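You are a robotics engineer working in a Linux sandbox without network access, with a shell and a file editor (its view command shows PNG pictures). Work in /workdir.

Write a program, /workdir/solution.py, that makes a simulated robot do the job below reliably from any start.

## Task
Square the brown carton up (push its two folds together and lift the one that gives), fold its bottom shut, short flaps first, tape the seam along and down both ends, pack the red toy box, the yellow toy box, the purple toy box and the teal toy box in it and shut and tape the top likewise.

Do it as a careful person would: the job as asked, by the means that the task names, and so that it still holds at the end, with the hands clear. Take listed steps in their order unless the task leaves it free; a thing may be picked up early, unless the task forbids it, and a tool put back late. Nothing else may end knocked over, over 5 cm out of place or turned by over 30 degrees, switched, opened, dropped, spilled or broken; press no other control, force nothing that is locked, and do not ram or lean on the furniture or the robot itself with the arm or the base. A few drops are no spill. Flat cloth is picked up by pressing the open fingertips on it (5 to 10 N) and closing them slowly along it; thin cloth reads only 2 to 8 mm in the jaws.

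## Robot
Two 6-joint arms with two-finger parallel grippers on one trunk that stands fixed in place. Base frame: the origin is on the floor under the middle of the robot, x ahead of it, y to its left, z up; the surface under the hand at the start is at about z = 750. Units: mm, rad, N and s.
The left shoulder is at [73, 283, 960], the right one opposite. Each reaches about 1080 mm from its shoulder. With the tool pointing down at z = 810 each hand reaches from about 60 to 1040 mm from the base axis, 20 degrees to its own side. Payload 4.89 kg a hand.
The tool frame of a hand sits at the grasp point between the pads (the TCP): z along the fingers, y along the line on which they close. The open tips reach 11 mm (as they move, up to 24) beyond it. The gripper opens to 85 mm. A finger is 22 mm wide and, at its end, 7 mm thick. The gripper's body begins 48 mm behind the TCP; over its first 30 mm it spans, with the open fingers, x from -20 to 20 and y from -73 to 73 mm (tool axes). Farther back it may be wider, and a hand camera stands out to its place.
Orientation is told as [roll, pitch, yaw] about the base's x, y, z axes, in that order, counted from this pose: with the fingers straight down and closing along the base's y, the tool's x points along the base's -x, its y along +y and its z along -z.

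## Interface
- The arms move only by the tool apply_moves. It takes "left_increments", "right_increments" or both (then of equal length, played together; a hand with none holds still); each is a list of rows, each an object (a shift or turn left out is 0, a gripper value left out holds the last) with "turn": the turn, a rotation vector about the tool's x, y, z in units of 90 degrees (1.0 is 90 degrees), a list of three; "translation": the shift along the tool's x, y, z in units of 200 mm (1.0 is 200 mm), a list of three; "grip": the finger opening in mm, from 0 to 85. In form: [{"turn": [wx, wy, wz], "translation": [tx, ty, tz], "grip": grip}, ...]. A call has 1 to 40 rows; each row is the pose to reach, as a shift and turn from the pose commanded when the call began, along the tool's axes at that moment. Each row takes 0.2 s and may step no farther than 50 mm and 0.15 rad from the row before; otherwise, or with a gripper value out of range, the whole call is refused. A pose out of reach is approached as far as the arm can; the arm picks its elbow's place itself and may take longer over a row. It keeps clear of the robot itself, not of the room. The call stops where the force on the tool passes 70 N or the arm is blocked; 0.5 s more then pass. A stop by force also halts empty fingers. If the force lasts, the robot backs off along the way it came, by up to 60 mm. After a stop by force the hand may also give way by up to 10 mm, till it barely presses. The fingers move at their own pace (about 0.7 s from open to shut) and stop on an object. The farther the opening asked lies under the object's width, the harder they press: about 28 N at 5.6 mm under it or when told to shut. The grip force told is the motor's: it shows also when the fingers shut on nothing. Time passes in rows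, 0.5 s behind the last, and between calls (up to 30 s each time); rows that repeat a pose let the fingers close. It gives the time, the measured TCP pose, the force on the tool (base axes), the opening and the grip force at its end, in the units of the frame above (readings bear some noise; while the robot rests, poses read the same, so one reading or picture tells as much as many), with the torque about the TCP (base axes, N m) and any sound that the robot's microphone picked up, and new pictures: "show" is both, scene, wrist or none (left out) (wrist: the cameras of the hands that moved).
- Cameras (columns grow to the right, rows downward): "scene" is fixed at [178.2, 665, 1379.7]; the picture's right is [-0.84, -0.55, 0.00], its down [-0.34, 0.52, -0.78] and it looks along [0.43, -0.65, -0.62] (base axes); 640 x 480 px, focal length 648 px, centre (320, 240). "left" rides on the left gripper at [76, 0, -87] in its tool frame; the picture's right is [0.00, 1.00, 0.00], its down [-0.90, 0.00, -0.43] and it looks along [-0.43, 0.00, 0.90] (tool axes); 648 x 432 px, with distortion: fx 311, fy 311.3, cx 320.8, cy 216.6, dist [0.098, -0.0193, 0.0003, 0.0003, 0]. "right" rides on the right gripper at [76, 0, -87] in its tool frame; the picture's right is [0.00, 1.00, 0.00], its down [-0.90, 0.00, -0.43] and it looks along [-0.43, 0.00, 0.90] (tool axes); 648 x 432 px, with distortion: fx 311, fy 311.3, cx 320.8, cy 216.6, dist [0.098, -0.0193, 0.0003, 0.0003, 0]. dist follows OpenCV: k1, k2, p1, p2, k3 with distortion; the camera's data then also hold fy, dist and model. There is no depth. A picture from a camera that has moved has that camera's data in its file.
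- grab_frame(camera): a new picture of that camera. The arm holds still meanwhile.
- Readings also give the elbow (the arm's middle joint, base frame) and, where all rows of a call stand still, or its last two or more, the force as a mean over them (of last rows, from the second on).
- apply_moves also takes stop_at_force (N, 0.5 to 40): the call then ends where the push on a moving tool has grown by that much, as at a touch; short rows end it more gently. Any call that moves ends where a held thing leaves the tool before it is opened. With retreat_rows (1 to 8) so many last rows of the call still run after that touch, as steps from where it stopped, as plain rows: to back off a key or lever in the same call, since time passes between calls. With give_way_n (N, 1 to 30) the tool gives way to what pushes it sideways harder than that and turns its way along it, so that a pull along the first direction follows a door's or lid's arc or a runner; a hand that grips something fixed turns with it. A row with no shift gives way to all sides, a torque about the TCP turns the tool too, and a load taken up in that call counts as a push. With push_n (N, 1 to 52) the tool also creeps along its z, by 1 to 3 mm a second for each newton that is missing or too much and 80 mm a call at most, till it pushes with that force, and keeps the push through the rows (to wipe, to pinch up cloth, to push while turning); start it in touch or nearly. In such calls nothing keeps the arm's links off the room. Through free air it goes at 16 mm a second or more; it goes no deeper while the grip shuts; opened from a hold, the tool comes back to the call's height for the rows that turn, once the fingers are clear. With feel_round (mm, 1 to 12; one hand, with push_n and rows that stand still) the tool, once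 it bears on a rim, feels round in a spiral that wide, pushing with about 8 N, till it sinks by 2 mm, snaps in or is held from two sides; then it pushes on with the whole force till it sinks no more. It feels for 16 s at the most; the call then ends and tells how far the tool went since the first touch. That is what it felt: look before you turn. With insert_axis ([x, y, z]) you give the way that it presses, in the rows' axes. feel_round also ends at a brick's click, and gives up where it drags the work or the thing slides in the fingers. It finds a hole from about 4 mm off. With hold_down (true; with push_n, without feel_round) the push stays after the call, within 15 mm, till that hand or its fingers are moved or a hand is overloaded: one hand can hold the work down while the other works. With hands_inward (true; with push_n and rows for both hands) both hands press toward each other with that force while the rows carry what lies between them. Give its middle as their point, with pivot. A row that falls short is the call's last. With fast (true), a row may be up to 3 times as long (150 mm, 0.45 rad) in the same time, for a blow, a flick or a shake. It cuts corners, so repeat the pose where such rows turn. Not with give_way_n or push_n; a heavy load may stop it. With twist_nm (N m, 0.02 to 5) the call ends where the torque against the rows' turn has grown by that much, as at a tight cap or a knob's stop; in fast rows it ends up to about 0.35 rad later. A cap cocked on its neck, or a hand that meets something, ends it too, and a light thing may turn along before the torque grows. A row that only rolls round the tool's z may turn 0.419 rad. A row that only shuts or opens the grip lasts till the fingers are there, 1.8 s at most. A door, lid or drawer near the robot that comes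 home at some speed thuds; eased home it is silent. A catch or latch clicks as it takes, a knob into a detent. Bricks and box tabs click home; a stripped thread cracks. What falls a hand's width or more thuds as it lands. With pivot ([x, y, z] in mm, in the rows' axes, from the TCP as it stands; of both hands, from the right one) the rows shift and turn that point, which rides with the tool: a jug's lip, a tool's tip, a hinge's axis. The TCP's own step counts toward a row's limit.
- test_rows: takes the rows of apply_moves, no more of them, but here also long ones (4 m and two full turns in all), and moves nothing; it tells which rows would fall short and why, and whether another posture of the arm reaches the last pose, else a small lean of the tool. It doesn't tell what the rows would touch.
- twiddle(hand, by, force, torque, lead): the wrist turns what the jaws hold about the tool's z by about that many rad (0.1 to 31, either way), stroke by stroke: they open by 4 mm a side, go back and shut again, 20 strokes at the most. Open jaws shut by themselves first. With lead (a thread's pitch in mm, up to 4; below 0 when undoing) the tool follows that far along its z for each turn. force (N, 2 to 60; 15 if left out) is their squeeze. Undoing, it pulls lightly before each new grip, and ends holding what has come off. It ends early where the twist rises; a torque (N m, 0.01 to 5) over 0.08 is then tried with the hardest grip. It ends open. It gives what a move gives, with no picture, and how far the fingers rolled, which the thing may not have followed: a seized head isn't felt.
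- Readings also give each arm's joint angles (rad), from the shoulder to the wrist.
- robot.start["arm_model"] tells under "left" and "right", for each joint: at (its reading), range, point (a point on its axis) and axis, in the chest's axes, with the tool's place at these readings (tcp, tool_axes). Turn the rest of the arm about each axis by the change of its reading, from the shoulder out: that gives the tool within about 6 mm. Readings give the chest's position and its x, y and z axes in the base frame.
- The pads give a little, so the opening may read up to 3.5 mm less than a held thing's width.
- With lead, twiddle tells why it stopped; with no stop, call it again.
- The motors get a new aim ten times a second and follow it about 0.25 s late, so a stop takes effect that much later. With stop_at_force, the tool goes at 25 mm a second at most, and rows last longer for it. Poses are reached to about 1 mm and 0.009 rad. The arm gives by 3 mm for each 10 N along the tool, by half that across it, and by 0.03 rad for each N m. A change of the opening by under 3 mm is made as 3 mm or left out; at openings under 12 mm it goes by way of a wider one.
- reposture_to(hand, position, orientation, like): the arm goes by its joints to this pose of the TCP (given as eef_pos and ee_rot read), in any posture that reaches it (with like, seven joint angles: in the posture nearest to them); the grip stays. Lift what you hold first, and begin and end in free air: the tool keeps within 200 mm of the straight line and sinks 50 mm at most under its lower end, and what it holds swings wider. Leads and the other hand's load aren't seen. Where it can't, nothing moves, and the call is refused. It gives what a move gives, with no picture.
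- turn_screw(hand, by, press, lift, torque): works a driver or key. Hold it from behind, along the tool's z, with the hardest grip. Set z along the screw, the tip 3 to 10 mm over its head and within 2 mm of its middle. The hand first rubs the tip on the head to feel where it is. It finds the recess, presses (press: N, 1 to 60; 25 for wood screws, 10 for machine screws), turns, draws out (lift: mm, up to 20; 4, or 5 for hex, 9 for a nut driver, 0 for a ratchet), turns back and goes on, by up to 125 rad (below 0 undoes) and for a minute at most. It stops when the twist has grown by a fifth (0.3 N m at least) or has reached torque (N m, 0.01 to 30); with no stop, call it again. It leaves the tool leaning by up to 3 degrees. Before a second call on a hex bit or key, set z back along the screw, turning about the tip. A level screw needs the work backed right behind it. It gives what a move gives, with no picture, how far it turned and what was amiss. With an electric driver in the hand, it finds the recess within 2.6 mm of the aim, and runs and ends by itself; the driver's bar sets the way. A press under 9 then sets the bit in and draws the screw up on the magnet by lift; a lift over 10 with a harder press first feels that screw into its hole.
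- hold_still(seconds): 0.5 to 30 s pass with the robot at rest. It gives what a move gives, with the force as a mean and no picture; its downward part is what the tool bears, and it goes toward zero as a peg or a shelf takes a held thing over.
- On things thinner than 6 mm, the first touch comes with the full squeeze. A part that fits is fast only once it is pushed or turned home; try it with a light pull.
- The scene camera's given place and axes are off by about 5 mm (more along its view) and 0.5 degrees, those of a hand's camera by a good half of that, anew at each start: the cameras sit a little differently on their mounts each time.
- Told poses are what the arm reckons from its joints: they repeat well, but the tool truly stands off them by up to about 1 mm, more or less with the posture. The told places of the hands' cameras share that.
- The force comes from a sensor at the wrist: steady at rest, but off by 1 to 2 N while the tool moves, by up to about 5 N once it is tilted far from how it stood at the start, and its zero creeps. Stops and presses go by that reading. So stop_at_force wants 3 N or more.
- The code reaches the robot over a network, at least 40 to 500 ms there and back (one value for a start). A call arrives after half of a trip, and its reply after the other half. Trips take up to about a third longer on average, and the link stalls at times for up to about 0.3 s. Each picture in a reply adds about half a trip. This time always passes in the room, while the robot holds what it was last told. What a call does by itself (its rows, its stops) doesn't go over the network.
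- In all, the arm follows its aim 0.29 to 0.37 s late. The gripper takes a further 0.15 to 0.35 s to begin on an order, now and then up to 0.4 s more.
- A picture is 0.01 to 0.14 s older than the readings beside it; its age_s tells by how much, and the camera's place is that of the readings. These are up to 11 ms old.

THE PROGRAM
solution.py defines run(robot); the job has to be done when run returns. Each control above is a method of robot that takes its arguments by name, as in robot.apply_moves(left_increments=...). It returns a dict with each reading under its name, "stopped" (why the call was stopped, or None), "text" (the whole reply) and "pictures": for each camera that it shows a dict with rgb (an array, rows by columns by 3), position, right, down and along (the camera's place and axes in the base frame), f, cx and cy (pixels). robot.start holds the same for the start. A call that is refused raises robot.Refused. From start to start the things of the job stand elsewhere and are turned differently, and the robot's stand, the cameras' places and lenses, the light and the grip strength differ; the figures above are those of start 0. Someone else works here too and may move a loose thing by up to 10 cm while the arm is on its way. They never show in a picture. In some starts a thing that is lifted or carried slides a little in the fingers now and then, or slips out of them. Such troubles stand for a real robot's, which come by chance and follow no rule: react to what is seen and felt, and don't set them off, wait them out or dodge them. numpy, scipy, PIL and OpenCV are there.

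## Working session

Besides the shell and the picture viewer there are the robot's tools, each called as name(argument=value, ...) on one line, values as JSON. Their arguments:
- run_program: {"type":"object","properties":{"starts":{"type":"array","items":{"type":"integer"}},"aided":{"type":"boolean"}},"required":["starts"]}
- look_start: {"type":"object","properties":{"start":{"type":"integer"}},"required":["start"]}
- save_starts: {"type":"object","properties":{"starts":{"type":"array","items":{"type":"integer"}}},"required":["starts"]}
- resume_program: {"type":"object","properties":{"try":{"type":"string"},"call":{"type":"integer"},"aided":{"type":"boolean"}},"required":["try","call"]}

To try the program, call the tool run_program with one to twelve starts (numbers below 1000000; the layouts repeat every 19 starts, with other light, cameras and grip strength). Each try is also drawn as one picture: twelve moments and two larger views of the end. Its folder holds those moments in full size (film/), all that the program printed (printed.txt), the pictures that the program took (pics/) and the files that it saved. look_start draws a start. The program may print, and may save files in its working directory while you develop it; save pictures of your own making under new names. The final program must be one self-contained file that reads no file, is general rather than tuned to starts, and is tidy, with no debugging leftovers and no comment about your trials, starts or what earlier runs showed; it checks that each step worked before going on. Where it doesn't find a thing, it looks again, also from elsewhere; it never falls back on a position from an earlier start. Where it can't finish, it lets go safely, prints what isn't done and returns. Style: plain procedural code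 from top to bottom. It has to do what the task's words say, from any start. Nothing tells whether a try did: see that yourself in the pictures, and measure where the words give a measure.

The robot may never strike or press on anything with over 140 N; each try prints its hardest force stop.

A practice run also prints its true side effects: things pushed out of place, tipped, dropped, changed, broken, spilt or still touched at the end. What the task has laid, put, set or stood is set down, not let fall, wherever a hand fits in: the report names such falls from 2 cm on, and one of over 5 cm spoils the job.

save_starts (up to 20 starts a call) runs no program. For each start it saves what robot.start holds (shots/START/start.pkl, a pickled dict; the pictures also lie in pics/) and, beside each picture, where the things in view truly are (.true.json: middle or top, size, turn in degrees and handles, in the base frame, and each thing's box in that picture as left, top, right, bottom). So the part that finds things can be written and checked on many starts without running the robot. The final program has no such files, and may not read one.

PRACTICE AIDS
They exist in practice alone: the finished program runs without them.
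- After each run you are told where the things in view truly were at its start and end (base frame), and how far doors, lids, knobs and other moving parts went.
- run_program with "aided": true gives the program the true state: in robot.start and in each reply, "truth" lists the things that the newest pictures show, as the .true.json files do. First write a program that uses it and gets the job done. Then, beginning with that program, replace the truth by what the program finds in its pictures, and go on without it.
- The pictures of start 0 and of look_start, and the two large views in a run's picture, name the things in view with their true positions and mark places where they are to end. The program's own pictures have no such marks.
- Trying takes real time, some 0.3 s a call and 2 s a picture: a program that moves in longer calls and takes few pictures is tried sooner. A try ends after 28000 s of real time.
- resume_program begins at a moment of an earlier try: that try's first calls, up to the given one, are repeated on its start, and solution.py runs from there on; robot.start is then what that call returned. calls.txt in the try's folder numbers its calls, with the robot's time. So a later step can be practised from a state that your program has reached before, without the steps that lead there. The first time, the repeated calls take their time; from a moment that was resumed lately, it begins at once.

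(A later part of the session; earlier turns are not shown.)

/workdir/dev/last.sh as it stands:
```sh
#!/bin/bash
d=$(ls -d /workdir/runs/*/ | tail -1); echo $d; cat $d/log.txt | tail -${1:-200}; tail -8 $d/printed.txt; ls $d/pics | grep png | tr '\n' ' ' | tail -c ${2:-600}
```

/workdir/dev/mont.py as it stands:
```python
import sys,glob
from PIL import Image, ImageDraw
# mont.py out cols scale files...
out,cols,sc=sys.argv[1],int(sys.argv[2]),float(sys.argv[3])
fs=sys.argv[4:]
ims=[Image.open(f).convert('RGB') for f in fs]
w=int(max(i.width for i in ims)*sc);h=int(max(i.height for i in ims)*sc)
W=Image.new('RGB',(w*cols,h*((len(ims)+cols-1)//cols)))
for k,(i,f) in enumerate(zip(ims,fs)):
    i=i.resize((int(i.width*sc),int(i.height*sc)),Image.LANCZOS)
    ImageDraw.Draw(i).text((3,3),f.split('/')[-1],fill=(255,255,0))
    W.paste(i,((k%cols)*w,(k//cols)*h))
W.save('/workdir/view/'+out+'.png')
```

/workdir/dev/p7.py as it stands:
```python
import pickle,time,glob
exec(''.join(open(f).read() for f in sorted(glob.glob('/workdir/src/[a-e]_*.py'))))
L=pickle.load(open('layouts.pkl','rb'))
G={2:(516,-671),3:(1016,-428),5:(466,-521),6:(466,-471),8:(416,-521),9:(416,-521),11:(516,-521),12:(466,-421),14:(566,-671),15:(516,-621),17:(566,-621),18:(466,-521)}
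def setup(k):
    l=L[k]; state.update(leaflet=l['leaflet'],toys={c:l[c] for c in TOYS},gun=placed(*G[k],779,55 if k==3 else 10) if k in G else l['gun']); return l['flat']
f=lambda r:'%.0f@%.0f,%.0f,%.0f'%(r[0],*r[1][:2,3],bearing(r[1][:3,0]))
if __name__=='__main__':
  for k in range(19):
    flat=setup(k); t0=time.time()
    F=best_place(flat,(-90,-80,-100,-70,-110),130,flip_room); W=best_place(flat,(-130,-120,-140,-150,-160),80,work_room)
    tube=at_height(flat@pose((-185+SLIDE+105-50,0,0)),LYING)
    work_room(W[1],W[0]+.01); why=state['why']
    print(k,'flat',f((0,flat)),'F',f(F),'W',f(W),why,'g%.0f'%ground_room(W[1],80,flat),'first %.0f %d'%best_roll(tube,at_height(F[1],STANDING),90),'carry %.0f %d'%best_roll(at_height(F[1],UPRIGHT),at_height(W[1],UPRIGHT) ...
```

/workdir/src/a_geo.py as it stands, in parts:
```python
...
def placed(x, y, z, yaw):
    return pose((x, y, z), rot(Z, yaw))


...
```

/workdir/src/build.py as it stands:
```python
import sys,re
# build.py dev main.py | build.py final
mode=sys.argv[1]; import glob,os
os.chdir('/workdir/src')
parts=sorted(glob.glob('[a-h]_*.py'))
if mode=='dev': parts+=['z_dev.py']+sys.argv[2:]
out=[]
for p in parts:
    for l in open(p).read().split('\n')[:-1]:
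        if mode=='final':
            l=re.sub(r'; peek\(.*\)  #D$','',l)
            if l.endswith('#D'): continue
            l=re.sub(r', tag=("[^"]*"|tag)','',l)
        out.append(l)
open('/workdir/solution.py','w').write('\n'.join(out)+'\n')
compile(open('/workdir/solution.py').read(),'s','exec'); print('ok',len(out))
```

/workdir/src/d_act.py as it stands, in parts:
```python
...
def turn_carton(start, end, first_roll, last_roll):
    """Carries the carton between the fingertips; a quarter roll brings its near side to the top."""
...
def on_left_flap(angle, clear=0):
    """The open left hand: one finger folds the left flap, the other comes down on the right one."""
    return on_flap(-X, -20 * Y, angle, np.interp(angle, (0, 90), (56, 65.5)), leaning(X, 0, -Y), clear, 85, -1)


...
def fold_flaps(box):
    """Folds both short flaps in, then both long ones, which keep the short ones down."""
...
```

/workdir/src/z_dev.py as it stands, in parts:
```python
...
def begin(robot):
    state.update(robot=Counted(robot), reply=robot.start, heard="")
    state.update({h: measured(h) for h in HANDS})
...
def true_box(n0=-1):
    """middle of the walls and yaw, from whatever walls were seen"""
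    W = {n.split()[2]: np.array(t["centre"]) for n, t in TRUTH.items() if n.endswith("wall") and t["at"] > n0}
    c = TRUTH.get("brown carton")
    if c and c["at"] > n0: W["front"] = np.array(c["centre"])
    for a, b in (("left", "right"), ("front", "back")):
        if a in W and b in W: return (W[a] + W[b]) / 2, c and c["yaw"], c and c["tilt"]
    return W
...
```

View /workdir/start0/pics/000_scene.png

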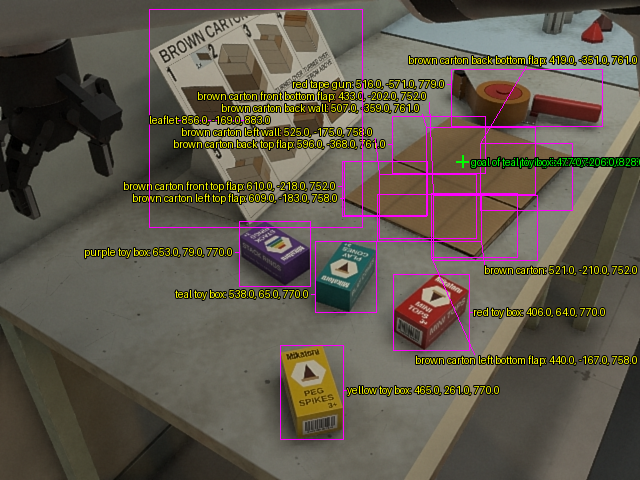

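```bash
cd /workdir/dev; cat gun.py e19.py e20.py; ls ../runs | tail -12; cat ../runs/030_start1/calls.txt | tail -30; ./last.sh 40 100
```

```text
ROLLER = V(139, -50, 0)
def gun_lying():
    t = S["truth"]["red tape gun"]; return pose(t["centre"], rot(UP, t["yaw"]))
def gun_grasp(u, alpha, dz=4):
    """tool pose in the gun's frame"""
    z = V(sn(alpha), 0, -cs(alpha)); return pose(V(u, -17, dz), frame(z, x=V(-1, 0, -0.01)))
def gun_at(P, s, psi):
    u = -(cs(psi) * s + sn(psi) * UP); w = np.cross(UP, s); R = np.column_stack([u, np.cross(w, u), w])
    return pose(P - R @ ROLLER, R)
def gun_report(H):
    t = S["truth"]["red tape gun"]; G = measured("right") @ np.linalg.inv(H); Gi = np.linalg.inv(G)
    f = lambda p: (Gi @ np.r_[p, 1])[:3]
    print("      gun centre in expected frame", f(t["centre"]), "handle", f(t["handles"][0]), "M", np.round(S["last"]["right_moment"], 2).tolist(), "gf", S["last"]["right_gripper_force"], "" if t["at"] >= S["n"] - 2 else "?")
def grasp(alpha, side=1, u=-58, dz=0):
    H = pose(V(u, -17, 4), frame(-UP, x=V(side, 0, 0))); return shifted(about(H, V(u + 8, -17, -17), V(0, 1, 0), -alpha), dz * UP)
def refit(H):
    t = S["truth"]["red tape gun"]; G = measured("right") @ np.linalg.inv(H); Gi = np.linalg.inv(G)
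    c, hd = [(Gi @ np.r_[p, 1])[:3] for p in (t["centre"], t["handles"][0])]
    a = np.degrees(np.arctan2(hd[2] - c[2], c[0] - hd[0]))
    print("refit", c, a)
    return np.linalg.inv(pose(V(c[0], 0, c[2]), rot([0, 1, 0], a))) @ H
def run(robot):
    begin(robot)
    e = rot(UP, -92) @ V(1, 0, 0); h = np.cross(UP, e); C = V(487, -198.5, 929); s = -e
    snap("right"); H = refit(grasp(35, dz=3))
    at = lambda a, z, psi: gun_at(C + s * a + UP * z, s, psi) @ H
    def go(ws, tag, **k):
        r = move(right=[at(*w) for w in ws], tag=tag, carry=True, **dict(dict(step=6, turn=0.06, rest=2), **k))
        P = (measured("right") @ np.linalg.inv(H) @ np.r_[ROLLER, 1])[:3] - C
        print("      roller s %.1f t %.1f z %.1f" % (P @ s, P @ h, P[2]), "M", r["right_moment"], "L", r["left_contact_force"]); return P
    move(left=shifted(S["cmd"]["left"], -3 * UP), rest=2, tag="firmer")
    go([(-140, -55, 85)], "beside", step=20)
    a = -123.4
    go([(a, -55, 85), (a + 6, -55, 85)], "press", rest=3)
    go([(a + 6, -5, 85), (a + 2, 6, 85), (a + 2, 20, 85)], "up")
    go([(-103, 20, 85)], "over"); snap("left")
    P = go([(-103, 5, 85)], "touch", stop_at_force=3, step=3, rest=0)
    go([(-103, 10, 85)], "press"); snap("left"); angles()
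    go([(-70, 10, 85)], "along"); snap("left"); angles()
    go([(-20, 10, 85)], "along"); snap("left"); angles()
    go([(20, 10, 85)], "along"); snap("left"); angles()
    move(left=shifted(S["cmd"]["left"], 30 * UP + 20 * s), step=5, rest=2, tag="left up", show="both"); angles()
    move(left=shifted(S["cmd"]["left"], 50 * UP + 100 * s), rest=2, tag="left off", show="both"); angles()
def run(robot):
    begin(robot)
    e = rot(UP, -92) @ V(1, 0, 0); h = np.cross(UP, e); C = V(487, -198.5, 929); s = -e
    H = np.linalg.inv(pose(V(0.3, 0, -4.4), rot([0, 1, 0], 4.549))) @ grasp(35, dz=3)
    at = lambda a, z, psi: gun_at(C + s * a + UP * z, s, psi) @ H
    S["cmd"]["right"] = at(20, 10, 85)
    def go(ws, tag, **k):
        r = move(right=[at(*w) for w in ws], tag=tag, carry=True, **dict(dict(step=6, turn=0.06, rest=2), **k))
        P = (measured("right") @ np.linalg.inv(H) @ np.r_[ROLLER, 1])[:3] - C
        print("      roller s %.1f t %.1f z %.1f" % (P @ s, P @ h, P[2]), "M", r["right_moment"]); return P
    move(left=view_pose(C + s * 330 - h * 60 + UP * 60, C + s * 110 - 20 * UP, -h), tag="left view")
    go([(70, 10, 80)], "along")
    go([(104, 10, 75)], "along"); snap("left")
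    go([(110, 16, 75), (130, 16, 75), (130, -12, 72)], "over"); snap("left")
    P = go([(115, -12, 72)], "touch", stop_at_force=3, step=3, rest=0); a = P @ s
    go([(a - 8, -12, 72)], "press"); snap("left"); angles()
    go([(a - 8, -35, 68)], "down"); go([(a - 8, -55, 65)], "down"); snap("left"); angles()
    for psi in (58, 52, 46, 40, 34):
        go([(a - 6, -55, psi)], "tilt %d" % psi); snap("left")
    go([(a + 10, -55, 34)], "off"); snap("left")
    go([(a + 50, -55, 34)], "off"); snap("left"); angles()
019_start1
020_start1
021_start1
022_start1
023_start1
024_start1
025_start1
026_start1
027_start1
028_start1
029_start1
030_start1
7 23.7 s apply_moves
8 25.2 s apply_moves
9 25.5 s grab_frame
10 26.0 s grab_frame
11 26.5 s grab_frame
12 30.1 s apply_moves
13 33.4 s apply_moves
14 39.1 s apply_moves
15 42.0 s apply_moves
16 42.2 s grab_frame
17 42.7 s grab_frame
18 43.1 s grab_frame
19 45.5 s apply_moves
20 48.0 s apply_moves
21 51.8 s apply_moves
22 52.1 s grab_frame
23 52.5 s grab_frame
24 53.0 s grab_frame
25 58.2 s apply_moves
26 59.5 s apply_moves
27 59.9 s grab_frame
28 60.3 s grab_frame
29 60.8 s grab_frame
30 65.4 s apply_moves
31 68.0 s apply_moves
32 69.9 s apply_moves
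33 70.2 s grab_frame
34 70.7 s grab_frame
35 71.1 s grab_frame
36 77.9 s apply_moves
/workdir/runs/030_start1/
#1 t5 over folds | L 487,-32,826 F0.1,0.4,0.2 w0 | R 486,-438,824 F-0.2,0.1,0.9 w0
#2 t7 down | L 487,-32,776 F0.3,0.2,-0.4 w0 | R 487,-438,774 F0.5,-0.1,1.1 w0
#3 t9 in | L 487,-37,776 F0.3,6.1,0.8 w0 | R 487,-428,774 F0.5,-6.2,0.8 w0
#5 t17 pop | R 487,-383,883 F0.4,-2.6,1.3 w0
#7 t24 crease | L 487,-38,776 F0.2,0.3,-0.3 w0 | R 487,-411,847 F0.9,0.3,1.3 w0
#8 t25 off | R 487,-419,917 F0.6,0.0,0.5 w0
       bW=150 lW=29 rW=29 (array([ 487.5, -226. ,  791. ]), -90.0, 0)
#12 t30 fork over | R 487,-396,904 F-0.4,-0.5,-0.1 w46
#13 t33 fork | R 487,-384,834 e2/0.4 F-0.9,-7.2,2.6 w47
#15 t42 to 104 | L 487,-164,777 e2/0.8 F0.2,5.4,-2.6 w0 | R 487,-364,912 e4/0.4 F-0.3,-6.4,7.0 w48
       bW=72 lW=107 rW=107 (array([ 488.5, -282. ,  828.5]), -90.0, 1)
#19 t46 left away | L 487,-101,853 F0.7,-1.0,0.6 w0 STOP row 5 (right hand): the held thing left the tool; [sync]
#20 t48 left away | L 486,4,983 F0.3,-1.1,0.2 w0
#21 t52 over | R 487,-294,878 F-0.4,-1.8,4.2 w45
       bW=45 lW=135 rW=135 (array([ 488.5, -242. ,  806.5]), -90.0, 0)
#26 t60 back | R 487,-428,1003 F-1.1,-0.2,-0.3 w45
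       bW=94 lW=85 rW=85 (array([ 488.5, -295. ,  828.5]), -90.0, 0)
#30 t65 beside | L 482,-122,897 F0.3,-0.8,1.6 w0 | R 482,-467,897 F-1.9,0.0,-1.3 w0
#31 t68 near | L 482,-154,837 F0.3,-0.4,1.6 w0 | R 482,-436,836 F-1.7,-0.5,-1.2 w0
#32 t70 squeeze | L 482,-161,837 e2/0.2 F-0.1,9.4,1.7 w0 | R 482,-429,837 e3/0.4 F-1.3,-9.9,-1.5 w0
       bW=91 lW=88 rW=88 (array([ 488.5, -295. ,  829. ]), -90.0, 0)
#36 t78 turn | L 590,-92,897 F9.2,7.3,1.0 w0 | R 421,-299,892 F-9.9,-12.2,-2.2 w0 TXT left hand out of reach, approached as far as the arm can: row 28 (row 28: joint 3 at its end (1 is at the shoulder); short by 6.0 mm and 0.07 rad)
    turn_carton(lying, box, -35, 55)
    ~~~~~~~~~~~^^^^^^^^^^^^^^^^^^^^^
  File "solution.py", line 281, in turn_carton
    move(*ways, step=15, turn=5, tag="turn")
    ~~~~^^^^^^^^^^^^^^^^^^^^^^^^^^^^^^^^^^^^
  File "solution.py", line 174, in move
    raise Trouble("an arm could not go its way")
<run_path>.Trouble: an arm could not go its way
png 030_right.png 034_scene.png 035_left.png 036_right.png 041_scene.png 042_left.png 043_right.png 
```

```bash
cd /workdir/dev; time python3 p7.py
```

```text
0 flat 0@514,-285,-95 F 24@454,-225,-90 W 26@514,-285,-120 arms g75 first 9 -45 carry 28 0 7s
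1 flat 0@487,-235,-90 F 36@487,-155,-90 W 26@487,-255,-120 arms g58 first 26 -25 carry 32 30 6s
2 flat 0@475,-345,-82 F 24@535,-285,-70 W 26@515,-305,-120 arms g75 first 24 -25 carry 28 15 6s
3 flat 0@794,-224,-75 F 17@674,-184,-70 W -14@634,-144,-140 Rfar g-2 first 15 -45 carry -4 -30 9s
4 flat 0@402,-214,-56 F 16@322,-174,-70 W 26@482,-194,-120 arms g46 first 24 -25 carry 23 15 8s
5 flat 0@468,-220,-71 F 20@448,-120,-80 W 26@468,-260,-120 arms g55 first 11 -35 carry 19 15 6s
6 flat 0@507,-129,-92 F 20@467,-109,-70 W 26@467,-129,-120 arms g78 first 24 -35 carry 25 30 5s
7 flat 0@481,-172,-74 F 32@461,-112,-70 W 26@461,-232,-120 arms g46 first 9 -35 carry 30 15 5s
8 flat 0@387,-178,-89 F 39@407,-118,-70 W 19@467,-218,-120 Relbow g41 first 3 -25 carry 19 15 6s
9 flat 0@386,-133,-97 F 45@426,-113,-70 W 26@506,-13,-150 arms g35 first -43 -25 carry 30 -15 4s
10 flat 0@361,-245,-82 F 22@421,-205,-70 W 8@421,-145,-120 Rown g11 first 24 -25 carry 8 30 7s
11 flat 0@585,-183,-81 F 20@545,-43,-80 W 26@545,-183,-120 arms g74 first 24 -25 carry 22 0 6s
12 flat 0@461,-99,-69 F 21@461,-59,-70 W 26@421,61,-120 Relbow g34 first 24 -25 carry 26 45 7s
13 flat 0@421,-139,-80 F 21@501,-19,-80 W 26@401,-119,-120 arms g89 first 24 -25 carry 23 45 9s
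14 flat 0@537,-335,-90 F 31@537,-295,-90 W 24@537,-215,-120 Relbow g24 first 26 -25 carry 27 45 5s
15 flat 0@540,-320,-55 F 24@560,-220,-90 W 26@540,-320,-120 arms g102 first 25 -25 carry 25 15 6s
16 flat 0@794,-213,-41 F 16@734,-153,-80 W -11@634,-133,-150 thing0 g-7 first -30 -55 carry -11 -30 7s
17 flat 0@495,-306,-96 F 30@595,-246,-100 W 26@495,-286,-120 arms g50 first 32 -45 carry 49 15 5s
18 flat 0@432,-182,-101 F 38@392,-162,-70 W 26@432,-182,-120 arms g94 first -15 -25 carry 35 30 5s
real	1m59.442s
user	1m59.062s
sys	0m0.215s
```

```bash
cd /workdir/src; cat > t2.py <<'E'
def run(robot):
    begin(robot)
    lying = placed(488.5, -295, 828, -90); F = placed(487, -175, 876, -90); box = placed(487, -255, 876, -120)
    turn_carton(lying, F, -25, 65)
    p, yaw, _ = true_box()
    turn_carton(F, box, 30, 30)
    fold_flaps(box)
E
python3 build.py dev t2.py
```

```text
ok 754
```

resume_program(try="030_start1", call=29, aided=true)

```text
start 1: the program ran to its end; ended at 138 s after 54 calls; force stops 0; side effects: none; picture: runs/031_start1/film.png
truly, at the start (base frame, mm): brown carton middle [487.0, -160.0, 752.0], turned -90.0 degrees; red toy box middle [440.0, 224.0, 770.0], turned -95.0 degrees; brown carton inside top [442.0, -160.0, 828.0], turned -90.0 degrees; yellow toy box middle [604.0, 19.0, 770.0], turned 106.0 degrees; purple toy box middle [596.0, 206.0, 770.0], turned 90.0 degrees; teal toy box middle [382.0, 90.0, 770.0], turned 116.0 degrees; leaflet middle [821.0, -235.0, 883.0], turned -90.0 degrees; brown carton back top flap middle [576.0, -310.0, 761.0], turned to 0.0 degrees (shut 90.0, open 0.0); brown carton back wall middle [487.0, -310.0, 761.0], turned to 178.0 degrees (shut 90.0, open 0.0); brown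 carton front top flap middle [576.0, -160.0, 752.0], turned to 0.0 degrees (shut 90.0, open 0.0); brown carton left top flap middle [572.0, -125.0, 758.0], turned to 0.0 degrees (shut 90.0, open 0.0); brown carton back bottom flap middle [398.0, -310.0, 761.0], turned to 0.0 degrees (shut 90.0, open 0.0); brown carton left wall middle [487.0, -125.0, 758.0], turned to 2.0 degrees (shut 90.0, open 0.0); red tape gun middle [516.0, -571.0, 779.0], turned 10.0 degrees; brown carton front bottom flap middle [398.0, -160.0, 752.0], turned to 0.0 degrees (shut 90.0, open 0.0); brown carton left bottom flap middle [402.0, -125.0, 758.0], turned to 0.0 degrees (shut 90.0, open 0.0)
truly, at the end (base frame, mm): brown carton middle [411.0, -161.0, 876.0], turned -142.0 degrees; red toy box middle [440.0, 224.0, 770.0], turned -95.0 degrees; brown carton inside top [458.0, -222.0, 921.0], turned -142.0 degrees; yellow toy box middle [604.0, 19.0, 770.0], turned 106.0 degrees; purple toy box middle [596.0, 206.0, 770.0], turned 90.0 degrees; teal toy box middle [382.0, 90.0, 770.0], turned 116.0 degrees; brown carton front bottom flap middle [411.0, -162.0, 965.0], turned to 0.9 degrees (shut 90.0, open 0.0); brown carton back bottom flap middle [502.0, -284.0, 965.0], turned to 1.5 degrees (shut 90.0, open 0.0); brown carton left bottom flap middle [520.0, -172.0, 947.0], turned to 51.2 degrees (shut 90.0, open 0.0); brown carton right bottom flap middle [391.0, -276.0, 949.0], turned to 46.7 degrees (shut 90.0, open 0.0); brown carton back wall middle [502.0, -285.0, 876.0], turned to 91.9 degrees (shut 90.0, open 0.0); brown carton left wall middle [544.0, -154.0, 876.0], turned to 88.1 degrees (shut 90.0, open 0.0); brown carton right wall middle [369.0, -293.0, 876.0],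 turned to 88.1 degrees (shut 90.0, open 0.0); brown carton front top flap middle [411.0, -162.0, 788.0], turned to 0.2 degrees (shut 90.0, open 0.0); brown carton back top flap middle [502.0, -285.0, 788.0], turned to 0.5 degrees (shut 90.0, open 0.0); brown carton left top flap middle [544.0, -154.0, 792.0], turned to 0.0 degrees (shut 90.0, open 0.0)
truly, parts that move: brown carton back top flap turns from 90 (shut) to 0 (open) degrees: 0 at the start, -0.1 to 0.6 on the way, 0.5 at the end; brown carton back wall turns from 90 (shut) to 0 (open) degrees: 178 at the start, 45 to 178 on the way, 91.9 at the end; brown carton front top flap turns from 90 (shut) to 0 (open) degrees: 0 at the start, 0 to 4.6 on the way, 0.2 at the end; brown carton left top flap turns from 90 (shut) to 0 (open) degrees: 0 at the start, 0 to 0 on the way, 0 at the end; brown carton back bottom flap turns from 90 (shut) to 0 (open) degrees: 0 at the start, -1.5 to 3 on the way, 1.5 at the end; brown carton left wall turns from 90 (shut) to 0 (open) degrees: 2 at the start, 2 to 135 on the way, 88.1 at the end; brown carton front bottom flap turns from 90 (shut) to 0 (open) degrees: 0 at the start, -1.5 to 3.9 on the way, 0.9 at the end; brown carton left bottom flap turns from 90 (shut) to 0 (open) degrees: 0 at the start, 0 to 87.9 on the way, 51.2 at the end
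```

```bash
/workdir/dev/last.sh 60 900
```

```text
/workdir/runs/031_start1/
#1 t66 beside | L 484,-122,898 F0.6,-0.4,1.3 w0 | R 483,-468,898 F-1.8,-0.6,-1.6 w0
#2 t68 near | L 484,-154,838 F0.0,-0.5,1.1 w0 | R 484,-437,838 F-1.4,-1.2,-1.1 w0
#3 t70 squeeze | L 484,-161,838 e3/0.4 F-0.1,5.4,1.2 w0 | R 484,-429,839 e3/0.4 F-1.4,-6.7,-1.3 w0
       bW=94 lW=85 rW=85 (array([ 488.5, -295. ,  829. ]), -90.0, 0)
#7 t76 turn | L 498,-41,890 e3/0.2 F1.2,3.9,1.8 w0 | R 497,-309,891 e3/0.6 F-0.2,-7.7,-1.8 w0
#8 t78 set down | L 498,-41,881 e3/0.1 F1.4,3.3,5.1 w0 | R 497,-309,881 e3/0.4 F-0.7,-9.6,2.3 w0
#9 t79 loose | L 498,-35,881 F0.7,-2.8,2.2 w0 | R 496,-316,881 F-0.2,-1.0,-1.0 w0
#10 t82 free | L 494,12,985 F0.8,-2.2,1.0 w0 | R 492,-363,985 F-0.6,-1.7,-1.1 w0
       bW=90 lW=89 rW=89 (array([ 487.5, -175. ,  876. ]), -90.0, 90)
#14 t86 beside | L 493,-3,946 F1.1,-2.5,1.3 w0 | R 492,-348,945 F-1.1,-1.3,-0.8 w0
#15 t88 near | L 492,-34,886 F0.4,-1.8,1.0 w0 | R 492,-317,886 F-0.3,-1.2,-1.4 w0
#16 t90 squeeze | L 493,-41,885 e2/0.2 F0.7,4.7,1.2 w0 | R 493,-309,885 e3/0.3 F-0.3,-7.6,-1.7 w0
       bW=90 lW=89 rW=89 (array([ 487.5, -175.5,  876.5]), -90.0, 90)
#20 t94 turn | L 559,-142,894 e3/0.4 F4.0,3.0,0.4 w0 | R 425,-374,895 e3/0.5 F-4.0,-6.4,-2.4 w0
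#21 t96 set down | L 559,-143,885 F3.0,1.8,3.5 w0 | R 425,-374,885 e3/0.5 F-3.7,-6.0,0.5 w0
#22 t97 loose | L 562,-136,885 F0.1,-2.7,0.8 w0 | R 421,-380,885 F-1.1,-0.7,-1.3 w0
#23 t100 free | L 583,-94,986 F0.3,-2.7,0.3 w0 | R 396,-419,987 F-1.3,-0.7,-1.1 w0
       bW=90 lW=89 rW=89 (array([ 487.5, -256. ,  876. ]), -120.0, 90)
#27 t104 over short | L 558,-91,1035 F-0.3,0.1,-0.2 w85 | R 445,-400,1041 F-0.4,-0.4,0.2 w0
#28 t106 down | L 559,-91,990 F0.4,0.1,0.0 w85 | R 445,-400,986 F-0.6,-0.5,0.2 w0
#29 t110 short | L 516,-165,936 F1.2,1.5,3.2 w86 | R 482,-336,950 e3/0.4 F-1.6,-2.9,6.2 w0
       lB=86 rB=86 bW=87 lW=92 rW=92 (array([ 490.5, -246.5,  876. ]), -116.0, 90)
#33 t115 to far | R 535,-378,998 F-0.7,-0.3,0.1 w0
       lB=87 rB=46 bW=88 lW=91 rW=91 (array([ 490. , -247.5,  876. ]), -116.0, 90)
#37 t119 far | R 487,-343,976 F0.7,-1.9,1.0 w0
       bB=3 lB=87 rB=46 bW=87 lW=92 rW=92 (array([ 467.5, -231.5,  876. ]), -133.0, 90)
#41 t123 left up | L 516,-166,1045 F-0.1,0.4,-0.7 w85
       lB=51 rB=46 bW=88 lW=91 rW=91 (array([ 461. , -237.5,  876. ]), -133.0, 90)
#45 t127 to near | L 418,-169,1053 F0.5,-1.2,0.4 w0 | R 479,-339,961 F-0.3,-0.3,0.2 w0
#46 t128 down | L 419,-170,1024 e25/1.2 F0.1,0.1,53.3 w0
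#47 t132 near | L 482,-213,952 F-0.7,-1.2,1.7 w0 | R 471,-334,952 F-0.1,-0.7,0.4 w0
       lB=63 rB=46 bW=90 lW=89 rW=89 (array([ 458. , -223.5,  876. ]), -142.0, 90)
#51 t137 let go | L 450,-193,1074 F0.0,-0.9,-0.5 w0 | R 503,-354,1075 F-0.5,-0.6,-0.5 w0
       lB=51 rB=46 bW=91 lW=88 rW=88 (array([ 456.5, -223.5,  876. ]), -142.0, 90)
038_right.png 043_scene.png 044_left.png 045_right.png 052_scene.png 053_left.png 054_right.png 059_scene.png 060_left.png 061_right.png 067_scene.png 068_left.png 069_right.png 074_scene.png 075_left.png 076_right.png 078_scene.png 079_left.png 080_right.png 082_scene.png 083_left.png 084_right.png 086_scene.png 087_left.png 088_right.png 093_scene.png 094_left.png 095_right.png 097_scene.png 098_left.png 099_right.png 
```

```bash
cd /workdir; d=runs/031_start1/pics; python3 dev/mont.py m1 3 0.8 $d/074_scene.png $d/075_left.png $d/076_right.png $d/078_scene.png $d/079_left.png $d/080_right.png
```

```text
(no output)
```

View /workdir/view/m1.png

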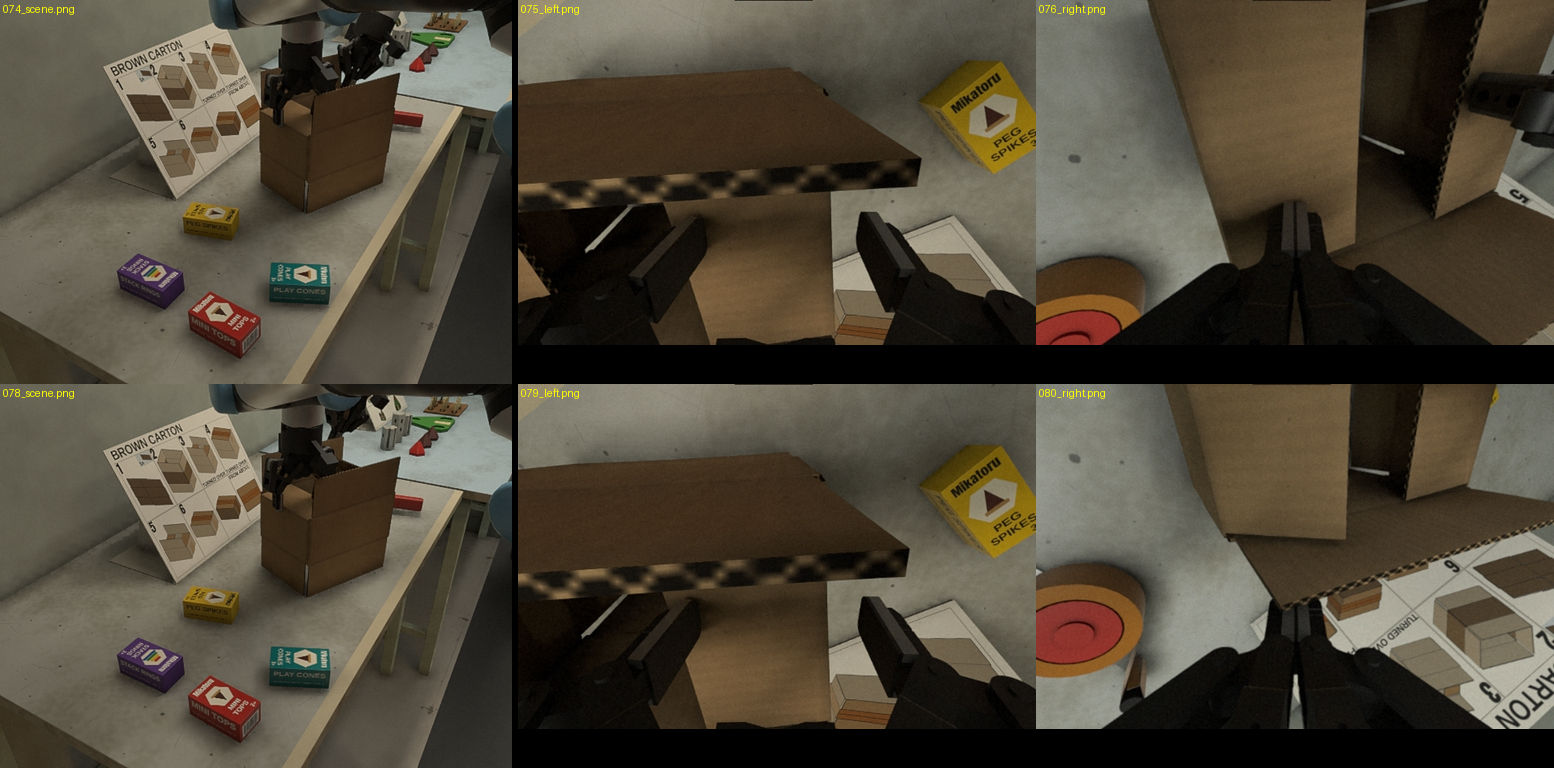

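```bash
cd /workdir/src; sed -i 's/leaning(X, 0, -Y), clear, 85, -1)/leaning(X, 0, -Y), clear, 85, 1)/' d_act.py; sed -n 52,58p ../runs/031_start1/calls.txt; cat > t2.py <<'E'
def run(robot):
    begin(robot)
    box = placed(487.5, -256, 876, -120)
    fold_flaps(box)
E
python3 build.py dev t2.py
```

```text
52 99.6 s apply_moves
53 99.9 s grab_frame
54 100.4 s grab_frame
55 100.9 s grab_frame
56 104.1 s apply_moves
57 105.8 s apply_moves
58 110.1 s apply_moves
ok 751
```

resume_program(try="031_start1", call=55, aided=true)

```text
start 1: the program ran to its end; ended at 138 s after 28 calls; force stops 0; side effects: none; picture: runs/032_start1/film.png
truly, at the start (base frame, mm): brown carton middle [487.0, -160.0, 752.0], turned -90.0 degrees; red toy box middle [440.0, 224.0, 770.0], turned -95.0 degrees; brown carton inside top [442.0, -160.0, 828.0], turned -90.0 degrees; yellow toy box middle [604.0, 19.0, 770.0], turned 106.0 degrees; purple toy box middle [596.0, 206.0, 770.0], turned 90.0 degrees; teal toy box middle [382.0, 90.0, 770.0], turned 116.0 degrees; leaflet middle [821.0, -235.0, 883.0], turned -90.0 degrees; brown carton back top flap middle [576.0, -310.0, 761.0], turned to 0.0 degrees (shut 90.0, open 0.0); brown carton back wall middle [487.0, -310.0, 761.0], turned to 178.0 degrees (shut 90.0, open 0.0); brown carton front top flap middle [576.0, -160.0, 752.0], turned to 0.0 degrees (shut 90.0, open 0.0); brown carton left top flap middle [572.0, -125.0, 758.0], turned to 0.0 degrees (shut 90.0, open 0.0); brown carton back bottom flap middle [398.0, -310.0, 761.0], turned to 0.0 degrees (shut 90.0, open 0.0); brown carton left wall middle [487.0, -125.0, 758.0], turned to 2.0 degrees (shut 90.0, open 0.0); red tape gun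 middle [516.0, -571.0, 779.0], turned 10.0 degrees; brown carton front bottom flap middle [398.0, -160.0, 752.0], turned to 0.0 degrees (shut 90.0, open 0.0); brown carton left bottom flap middle [402.0, -125.0, 758.0], turned to 0.0 degrees (shut 90.0, open 0.0)
truly, at the end (base frame, mm): brown carton middle [407.0, -159.0, 876.0], turned -135.0 degrees; red toy box middle [440.0, 224.0, 770.0], turned -95.0 degrees; brown carton inside top [461.0, -214.0, 921.0], turned -135.0 degrees; yellow toy box middle [604.0, 19.0, 770.0], turned 106.0 degrees; purple toy box middle [596.0, 206.0, 770.0], turned 90.0 degrees; teal toy box middle [382.0, 90.0, 770.0], turned 116.0 degrees; brown carton front bottom flap middle [406.0, -159.0, 965.0], turned to -1.4 degrees (shut 90.0, open 0.0); brown carton back bottom flap middle [510.0, -272.0, 965.0], turned to 1.3 degrees (shut 90.0, open 0.0); brown carton left bottom flap middle [516.0, -158.0, 947.0], turned to 52.3 degrees (shut 90.0, open 0.0); brown carton right bottom flap middle [402.0, -274.0, 947.0], turned to 52.2 degrees (shut 90.0, open 0.0); brown carton back wall middle [511.0, -273.0, 876.0], turned to 92.3 degrees (shut 90.0, open 0.0); brown carton left wall middle [539.0, -137.0, 876.0], turned to 87.7 degrees (shut 90.0, open 0.0); brown carton right wall middle [379.0, -295.0, 876.0], turned to 87.7 degrees (shut 90.0, open 0.0); brown carton front top flap middle [408.0, -160.0, 788.0], turned to 1.2 degrees (shut 90.0, open 0.0); brown carton back top flap middle [511.0, -273.0, 788.0], turned to 0.1 degrees (shut 90.0, open 0.0); brown carton left top flap middle [539.0, -137.0, 792.0], turned to 0.0 degrees (shut 90.0, open 0.0)
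truly, parts that move: brown carton back top flap turns from 90 (shut) to 0 (open) degrees: 0 at the start, -1.1 to 0.5 on the way, 0.1 at the end; brown carton back wall turns from 90 (shut) to 0 (open) degrees: 178 at the start, 87.6 to 178 on the way, 92.3 at the end; brown carton front top flap turns from 90 (shut) to 0 (open) degrees: 0 at the start, 0 to 3 on the way, 1.2 at the end; brown carton left top flap turns from 90 (shut) to 0 (open) degrees: 0 at the start, 0 to 0 on the way, 0 at the end; brown carton back bottom flap turns from 90 (shut) to 0 (open) degrees: 0 at the start, -1.5 to 6.7 on the way, 1.3 at the end; brown carton left wall turns from 90 (shut) to 0 (open) degrees: 2 at the start, 2 to 92.4 on the way, 87.7 at the end; brown carton front bottom flap turns from 90 (shut) to 0 (open) degrees: 0 at the start, -1.5 to 0.1 on the way, -1.4 at the end; brown carton left bottom flap turns from 90 (shut) to 0 (open) degrees: 0 at the start, 0 to 89.3 on the way, 52.3 at the end
```

```bash
/workdir/dev/last.sh 60 500
```

```text
/workdir/runs/032_start1/
#1 t104 over short | L 513,-171,1035 F-0.1,-0.5,-0.1 w85 | R 446,-400,1041 F-0.7,-0.4,0.2 w0
#2 t106 down | L 512,-171,989 F0.2,-0.1,0.2 w85 | R 446,-400,986 F-0.6,-0.4,0.2 w0
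#3 t110 short | L 470,-245,936 F0.7,2.3,4.1 w86 | R 483,-336,948 F-0.1,-1.1,2.4 w0
       lB=89 rB=89 bW=87 lW=92 rW=92 (array([ 488., -250.,  876.]), -116.0, 90)
#7 t115 to far | R 536,-379,999 F-0.2,-0.2,-0.1 w0
       lB=89 rB=89 bW=87 lW=92 rW=92 (array([ 488. , -250.5,  876. ]), -116.0, 90)
#11 t119 far | R 489,-345,978 e3/0.3 F2.8,-4.1,3.3 w0
       bB=6 lB=89 rB=89 fT=3 bW=87 lW=92 rW=92 (array([ 467. , -232.5,  876. ]), -128.0, 90)
#15 t123 left up | L 469,-246,1045 F-0.1,0.6,-0.7 w85
       lB=52 rB=52 bW=89 lW=91 rW=91 (array([ 467. , -226.5,  876. ]), -129.0, 90)
#19 t126 to near | L 417,-169,1052 F0.9,-1.2,0.0 w0 | R 480,-340,961 F-0.3,-1.2,0.6 w0
#20 t128 down | L 418,-170,997 F0.5,-1.0,0.1 w0
#21 t132 near | L 482,-213,951 F-0.4,-1.4,1.8 w0 | R 472,-335,952 F-0.2,-0.7,0.2 w0
       lB=62 rB=52 bW=91 lW=88 rW=88 (array([ 459.5, -216.5,  876. ]), -135.0, 90)
#25 t137 let go | L 449,-194,1074 F0.1,-0.9,-0.1 w0 | R 505,-355,1075 F-0.8,-0.5,-0.3 w0
       lB=52 rB=52 bW=92 lW=87 rW=87 (array([ 459., -216.,  876.]), -135.0, 90)
073_right.png 078_scene.png 079_left.png 080_right.png 082_scene.png 083_left.png 084_right.png 086_scene.png 087_left.png 088_right.png 090_scene.png 091_left.png 092_right.png 097_scene.png 098_left.png 099_right.png 101_scene.png 102_left.png 103_right.png 
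```

```bash
cd /workdir/dev; cat flap.py; for i in 9 10 11 12; do echo "== e$i"; cat e$i.py; done
```

```text
def flap_tip(hinge, out, phi, r, M, half):
    """closed fingers with axes M pressing a flap that is folded by phi; half: half the tip's width across the hinge"""
    n = out * cs(phi) + UP * sn(phi); d = UP * cs(phi) - out * sn(phi)
    side = unit(out - M[:, 2] * (out @ M[:, 2]))
    k = np.clip((n @ side) * 4, -1, 1)
    return pose(hinge + d * r + n * 1.5 + side * half * k - 24 * M[:, 2], M)
== e9
def run(robot):
    begin(robot)
    G0 = gun_lying(); H = gun_grasp(-58, 0); T = G0 @ H
    move(right=shifted(T, 120 * UP), left=view_pose(V(420, 150, 950), V(560, -200, 790), V(1, 0, 0)), gr=50, tag="over", show="both")
    move(right=T, step=20, tag="down")
    move(gr=0, rest=5, tag="shut", show="both"); gun_report(H)
    move(right=shifted(T, 30 * UP), step=8, rest=3, tag="lift", show="both", carry=True); gun_report(H)
    move(right=shifted(T, 200 * UP), step=20, rest=3, tag="lift", show="both", carry=True); gun_report(H)
    s = unit(V(-0.5, 0.866, 0))
    P = V(690, -330, 900)
    move(right=gun_at(P, s, 60) @ H, step=25, turn=0.1, rest=3, tag="turned", show="both", carry=True); gun_report(H)
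    print(S["last"]["text"][:1500])
== e10
def run(robot):
    begin(robot)
    Gt = pose(V(1.1, 0.5, -34), rot([0, 1, 0], 37)); H = np.linalg.inv(Gt) @ gun_grasp(-58, 0)
    s = V(-1, 0, 0)
    at = lambda x, h, psi: gun_at(V(x, -310, 762.5 + 12 + h), s, psi) @ H
    Lh = lambda z: tip_pose(V(500, -120, z), frame(V(0, -0.5, -0.866), x=V(-1, 0, 0)), 0)
    move(right=at(600, 60, 50), left=Lh(800), gl=0, step=25, turn=0.1, rest=2, tag="turned", show="both", carry=True); gun_report(H)
    move(left=Lh(750), step=5, stop_at_force=12, tag="hold")
    move(right=at(600, -10, 50), step=4, stop_at_force=4, tag="touch", show="both", carry=True); gun_report(H)
    h = (measured("right") @ np.linalg.inv(H) @ np.r_[ROLLER, 1])[2] - 774.5; print("h", h)
    move(right=at(600, h - 4, 50), step=4, rest=3, tag="press", show="both", carry=True); gun_report(H)
    for x in (590, 570, 540, 500, 460):
        move(right=at(x, h - 4, 50), step=8, rest=3, tag="pull", show="both", carry=True); gun_report(H)
    move(right=at(440, 30, 50), step=8, rest=3, tag="lift", show="both", carry=True); gun_report(H)
    move(left=[Lh(800), view_pose(V(480, -50, 860), V(480, -310, 790), V(1, 0, 0))], gl=85, tag="look", show="both")
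== e11
def run(robot):
    begin(robot)
    Gt = pose(V(1.1, 0.5, -34), rot([0, 1, 0], 37)); H = np.linalg.inv(Gt) @ gun_grasp(-58, 0)
    s = V(-1, 0, 0)
    at = lambda x, h, psi: gun_at(V(x, -125, 760 + 12 + h), s, psi) @ H
    move(right=at(510, 60, 90), left=view_pose(V(540, 100, 900), V(490, -125, 780), V(1, 0, 0)), step=25, turn=0.1, rest=2, tag="turned", show="both", carry=True); gun_report(H)
    move(right=at(510, -10, 90), step=4, stop_at_force=4, tag="touch", carry=True); gun_report(H)
    h = (measured("right") @ np.linalg.inv(H) @ np.r_[ROLLER, 1])[2] - 772; print("h", h)
    move(right=at(510, h - 8, 90), step=4, rest=8, tag="press", carry=True); gun_report(H)
    move(right=at(460, h - 8, 90), step=8, rest=3, tag="pull", carry=True); snap("left"); gun_report(H)
    move(right=[at(460, 20, 90), at(500, 20, 90)], step=8, rest=3, tag="lift", carry=True); snap("left"); gun_report(H)
    move(right=[at(500, 10, p) for p in (100, 110, 120, 130, 139)], step=20, rest=3, tag="tilt", carry=True); gun_report(H)
    move(right=at(500, h - 6, 139), step=4, rest=8, tag="press", carry=True); snap("left"); gun_report(H)
    move(right=[at(500, h - 5, p) for p in (130, 120, 110)] + [at(450, h - 5, 110)], step=10, rest=3, tag="pull", carry=True); snap("left"); gun_report(H)
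    move(right=at(450, 25, 110), step=8, rest=3, tag="lift", carry=True); snap("left"); gun_report(H)
== e12
import pickle
def rows_for(h, Ts):
    C = S["cmd"][h]; inc = []
    for T in Ts:
        D = np.linalg.inv(C) @ T
        inc.append({"translation": (D[:3, 3] / 200).tolist(), "turn": (Rot.from_matrix(D[:3, :3]).as_rotvec() / (np.pi / 2)).tolist()})
    return inc
def run(robot):
    begin(robot)
    move(left=down(V(500, 600, 1100)), right=down(V(560, -420, 1000)))
    rng = np.random.default_rng(0); out = []
    for k in range(400):
        az = rng.uniform(-50, 85); d = rot(UP, az) @ V(1, 0, 0)
        tilt = rng.uniform(0, 80); ta = rng.uniform(0, 360)
        R = rot(rot(UP, ta) @ V(1, 0, 0), tilt) @ rot(UP, rng.uniform(-70, 70) + az * 0.5) @ R0
        z = rng.uniform(900, 1250)
        Ts = [pose(V(60, -420, z) + d * r + 242 * R[:, 2], R) for r in (520, 140)]
        r = robot.test_rows(right_increments=rows_for("right", Ts))
        out.append((Ts, r["text"]))
        if k < 6: print(r["text"][:600], [k for k in r])
    pickle.dump((out, S["last"]["right_joint angles"]), open("probe.pkl", "wb"))
```

```bash
cd /workdir/dev; for i in 5 6 7 8 13 14 15; do echo "== e$i"; cat e$i.py; done | head -150
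```

```text
== e5
def run(robot):
    begin(robot)
    F = V(487, -50, 750); e = V(0, -1, 0)
    h = square_up(F, e)
    move(right=S["cmd"]["right"], rest=38, show="both"); angles()
== e6
def run(robot):
    begin(robot)
    e = V(0, -1, 0); h = np.cross(UP, e); W = 45
    S["cmd"]["right"] = shifted(S["cmd"]["right"], -4.5 * UP)
    def vee(th, dz=0):
        c0 = S["truth"]["brown carton"]["centre"]; F = V(488, c0[1] + 110, 750)
        tau = 25
        M = frame(-e * sn(tau) - UP * cs(tau), x=-h)
        c = V(220 + 150 * cs(th), 6 + 150 * sn(th)); ey = np.sign(M[:, 1] @ -e) * W / 2
        back = W * cs(25) + W * sn(25) * np.tan(np.radians(np.clip(90 - th, 0, 25)))
        return tip_pose(F + e * (c[0] - back + 1) + UP * (c[1] + dz), M, W, ey=ey)
    snap("scene"); snap("right"); angles()
    th = 90
    for peak, wait in ((112, 0), (112, 25), (122, 0), (122, 25), (130, 0), (130, 25)):
        move(right=[vee(t, -4 if t < 110 else -1) for t in np.linspace(th, peak, 9)], step=10, tag="to %d wait %d" % (peak, wait), show="both", rest=2); angles()
        if wait: note(robot.hold_still(seconds=wait)); S["n"] += 1; report("held", ["right"])
        move(right=[vee(t, 3) for t in np.linspace(peak, 50, 14)], step=10, tag="back", show="both", rest=2); angles()
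        th = min(90, S["truth"]["brown carton left wall"]["now"])
        move(right=[vee(50, 50), shifted(vee(th, 30), 10 * e), shifted(vee(th, 3), 10 * e), vee(th, 3)], quiet=True)
== e7
def run(robot):
    begin(robot)
    e = V(0, -1, 0); h = np.cross(UP, e); W = 45
    S["cmd"]["right"] = shifted(S["cmd"]["right"], -4.5 * UP)
    def vee(th, dz=0):
        c0 = S["truth"]["brown carton"]["centre"]; F = V(488, c0[1] + 110, 750)
        tau = 25
        M = frame(-e * sn(tau) - UP * cs(tau), x=-h)
        c = V(220 + 150 * cs(th), 6 + 150 * sn(th)); ey = np.sign(M[:, 1] @ -e) * W / 2
        back = W * cs(25) + W * sn(25) * np.tan(np.radians(np.clip(90 - th, 0, 25)))
        return tip_pose(F + e * (c[0] - back + 1) + UP * (c[1] + dz), M, W, ey=ey)
    snap("scene"); snap("right"); angles()
    move(right=[vee(t, -8 if t < 115 else -5) for t in np.linspace(90, 122, 9)], step=10, tag="to 122", show="both", rest=2); angles()
    move(right=[vee(t, -3) for t in np.linspace(122, 130, 4)], step=10, tag="to 130", show="both", rest=2); angles()
    move(right=[vee(t, -3) for t in np.linspace(130, 140, 8)], step=10, tag="to 140", show="both", stop_at_force=6); angles()
    for t in (125, 115, 105, 95, 85, 75):
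        move(right=[vee(t+5, 0), vee(t, 0)], step=10, tag="back %d" % t, show="both", rest=2); angles()
    move(right=[shifted(S["cmd"]["right"], 80 * UP)], step=10, tag="off", show="both", rest=2); angles()
    note(robot.hold_still(seconds=30)); snap("scene"); snap("right"); angles()
== e8
def run(robot):
    begin(robot)
    e = V(0, -1, 0)
    for k in range(5):
        move(right=[shifted(S["cmd"]["right"], 8 * UP + 12 * e)], step=5, tag="off", show="both", rest=2); angles()
    move(right=[shifted(S["cmd"]["right"], 50 * UP + 20 * e)], step=5, tag="off", show="both", rest=2); angles()
    note(robot.hold_still(seconds=30)); snap("scene"); snap("right"); angles()
== e13
def run(robot):
    begin(robot)
    e = V(0, -1, 0)
    flip(V(489, -250, 828), e, V(489, -200, 875.5))
    tprint("carton")
== e14
def run(robot):
    begin(robot)
    e = rot(UP, -89) @ V(1, 0, 0); C = V(487.5, -200, 876)
    def f(phi, d=V(0, 0, 0), o=0):
        return [shifted(flap_tip(C + s * 112 + UP * 47, s, phi, 58, frame(-UP * cs(20) - s * sn(20), x=s), 11), d + o * s) for s in (-e, e)]
    both([f(0, 60 * UP, 20), f(0, o=8)], gl=0, gr=0, tag="beside")
    for peak in (45, 90, 110, 135, 150):
        both([f(p) for p in np.linspace(0, peak, 12)], step=10, rest=3, tag="to %d" % peak, stop_at_force=10, show="both"); angles()
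        both([f(p) for p in np.linspace(peak, 0, 12)], step=15, rest=2, tag="back", show="both"); angles()
    note(robot.hold_still(seconds=30)); snap("left"); angles()
== e15
def run(robot):
    begin(robot)
    e = rot(UP, -90.5) @ V(1, 0, 0); h = np.cross(UP, e); C = V(487, -199, 876)
    def f(phi, d=V(0, 0, 0), o=0):
        out = []
        for s, n in ((-e, -h), (e, h)):
            M = frame(-UP * cs(30) - s * sn(30), x=-h); low = M[:, 1] * -np.sign(M[2, 1])
            out.append(shifted(flap_tip(C + n * 77 + UP * 51, n, phi, 52, M, 11), d + o * n - 7 * low))
        return out
    move(left=shifted(S["cmd"]["left"], 70 * UP), right=shifted(S["cmd"]["right"], 70 * UP))
    both([f(0, 70 * UP, 20), f(0, o=8)], gl=0, gr=0, tag="beside")
    now = 0
    for peak in (5, 10, 20, 30, 45, 70, 90, 93):
        r = both([f(p) for p in np.linspace(now, peak, 4)], step=10, rest=3, tag="to %d" % peak, stop_at_force=20, show="both"); angles(); now = peak
        if r["stopped"]: break
```

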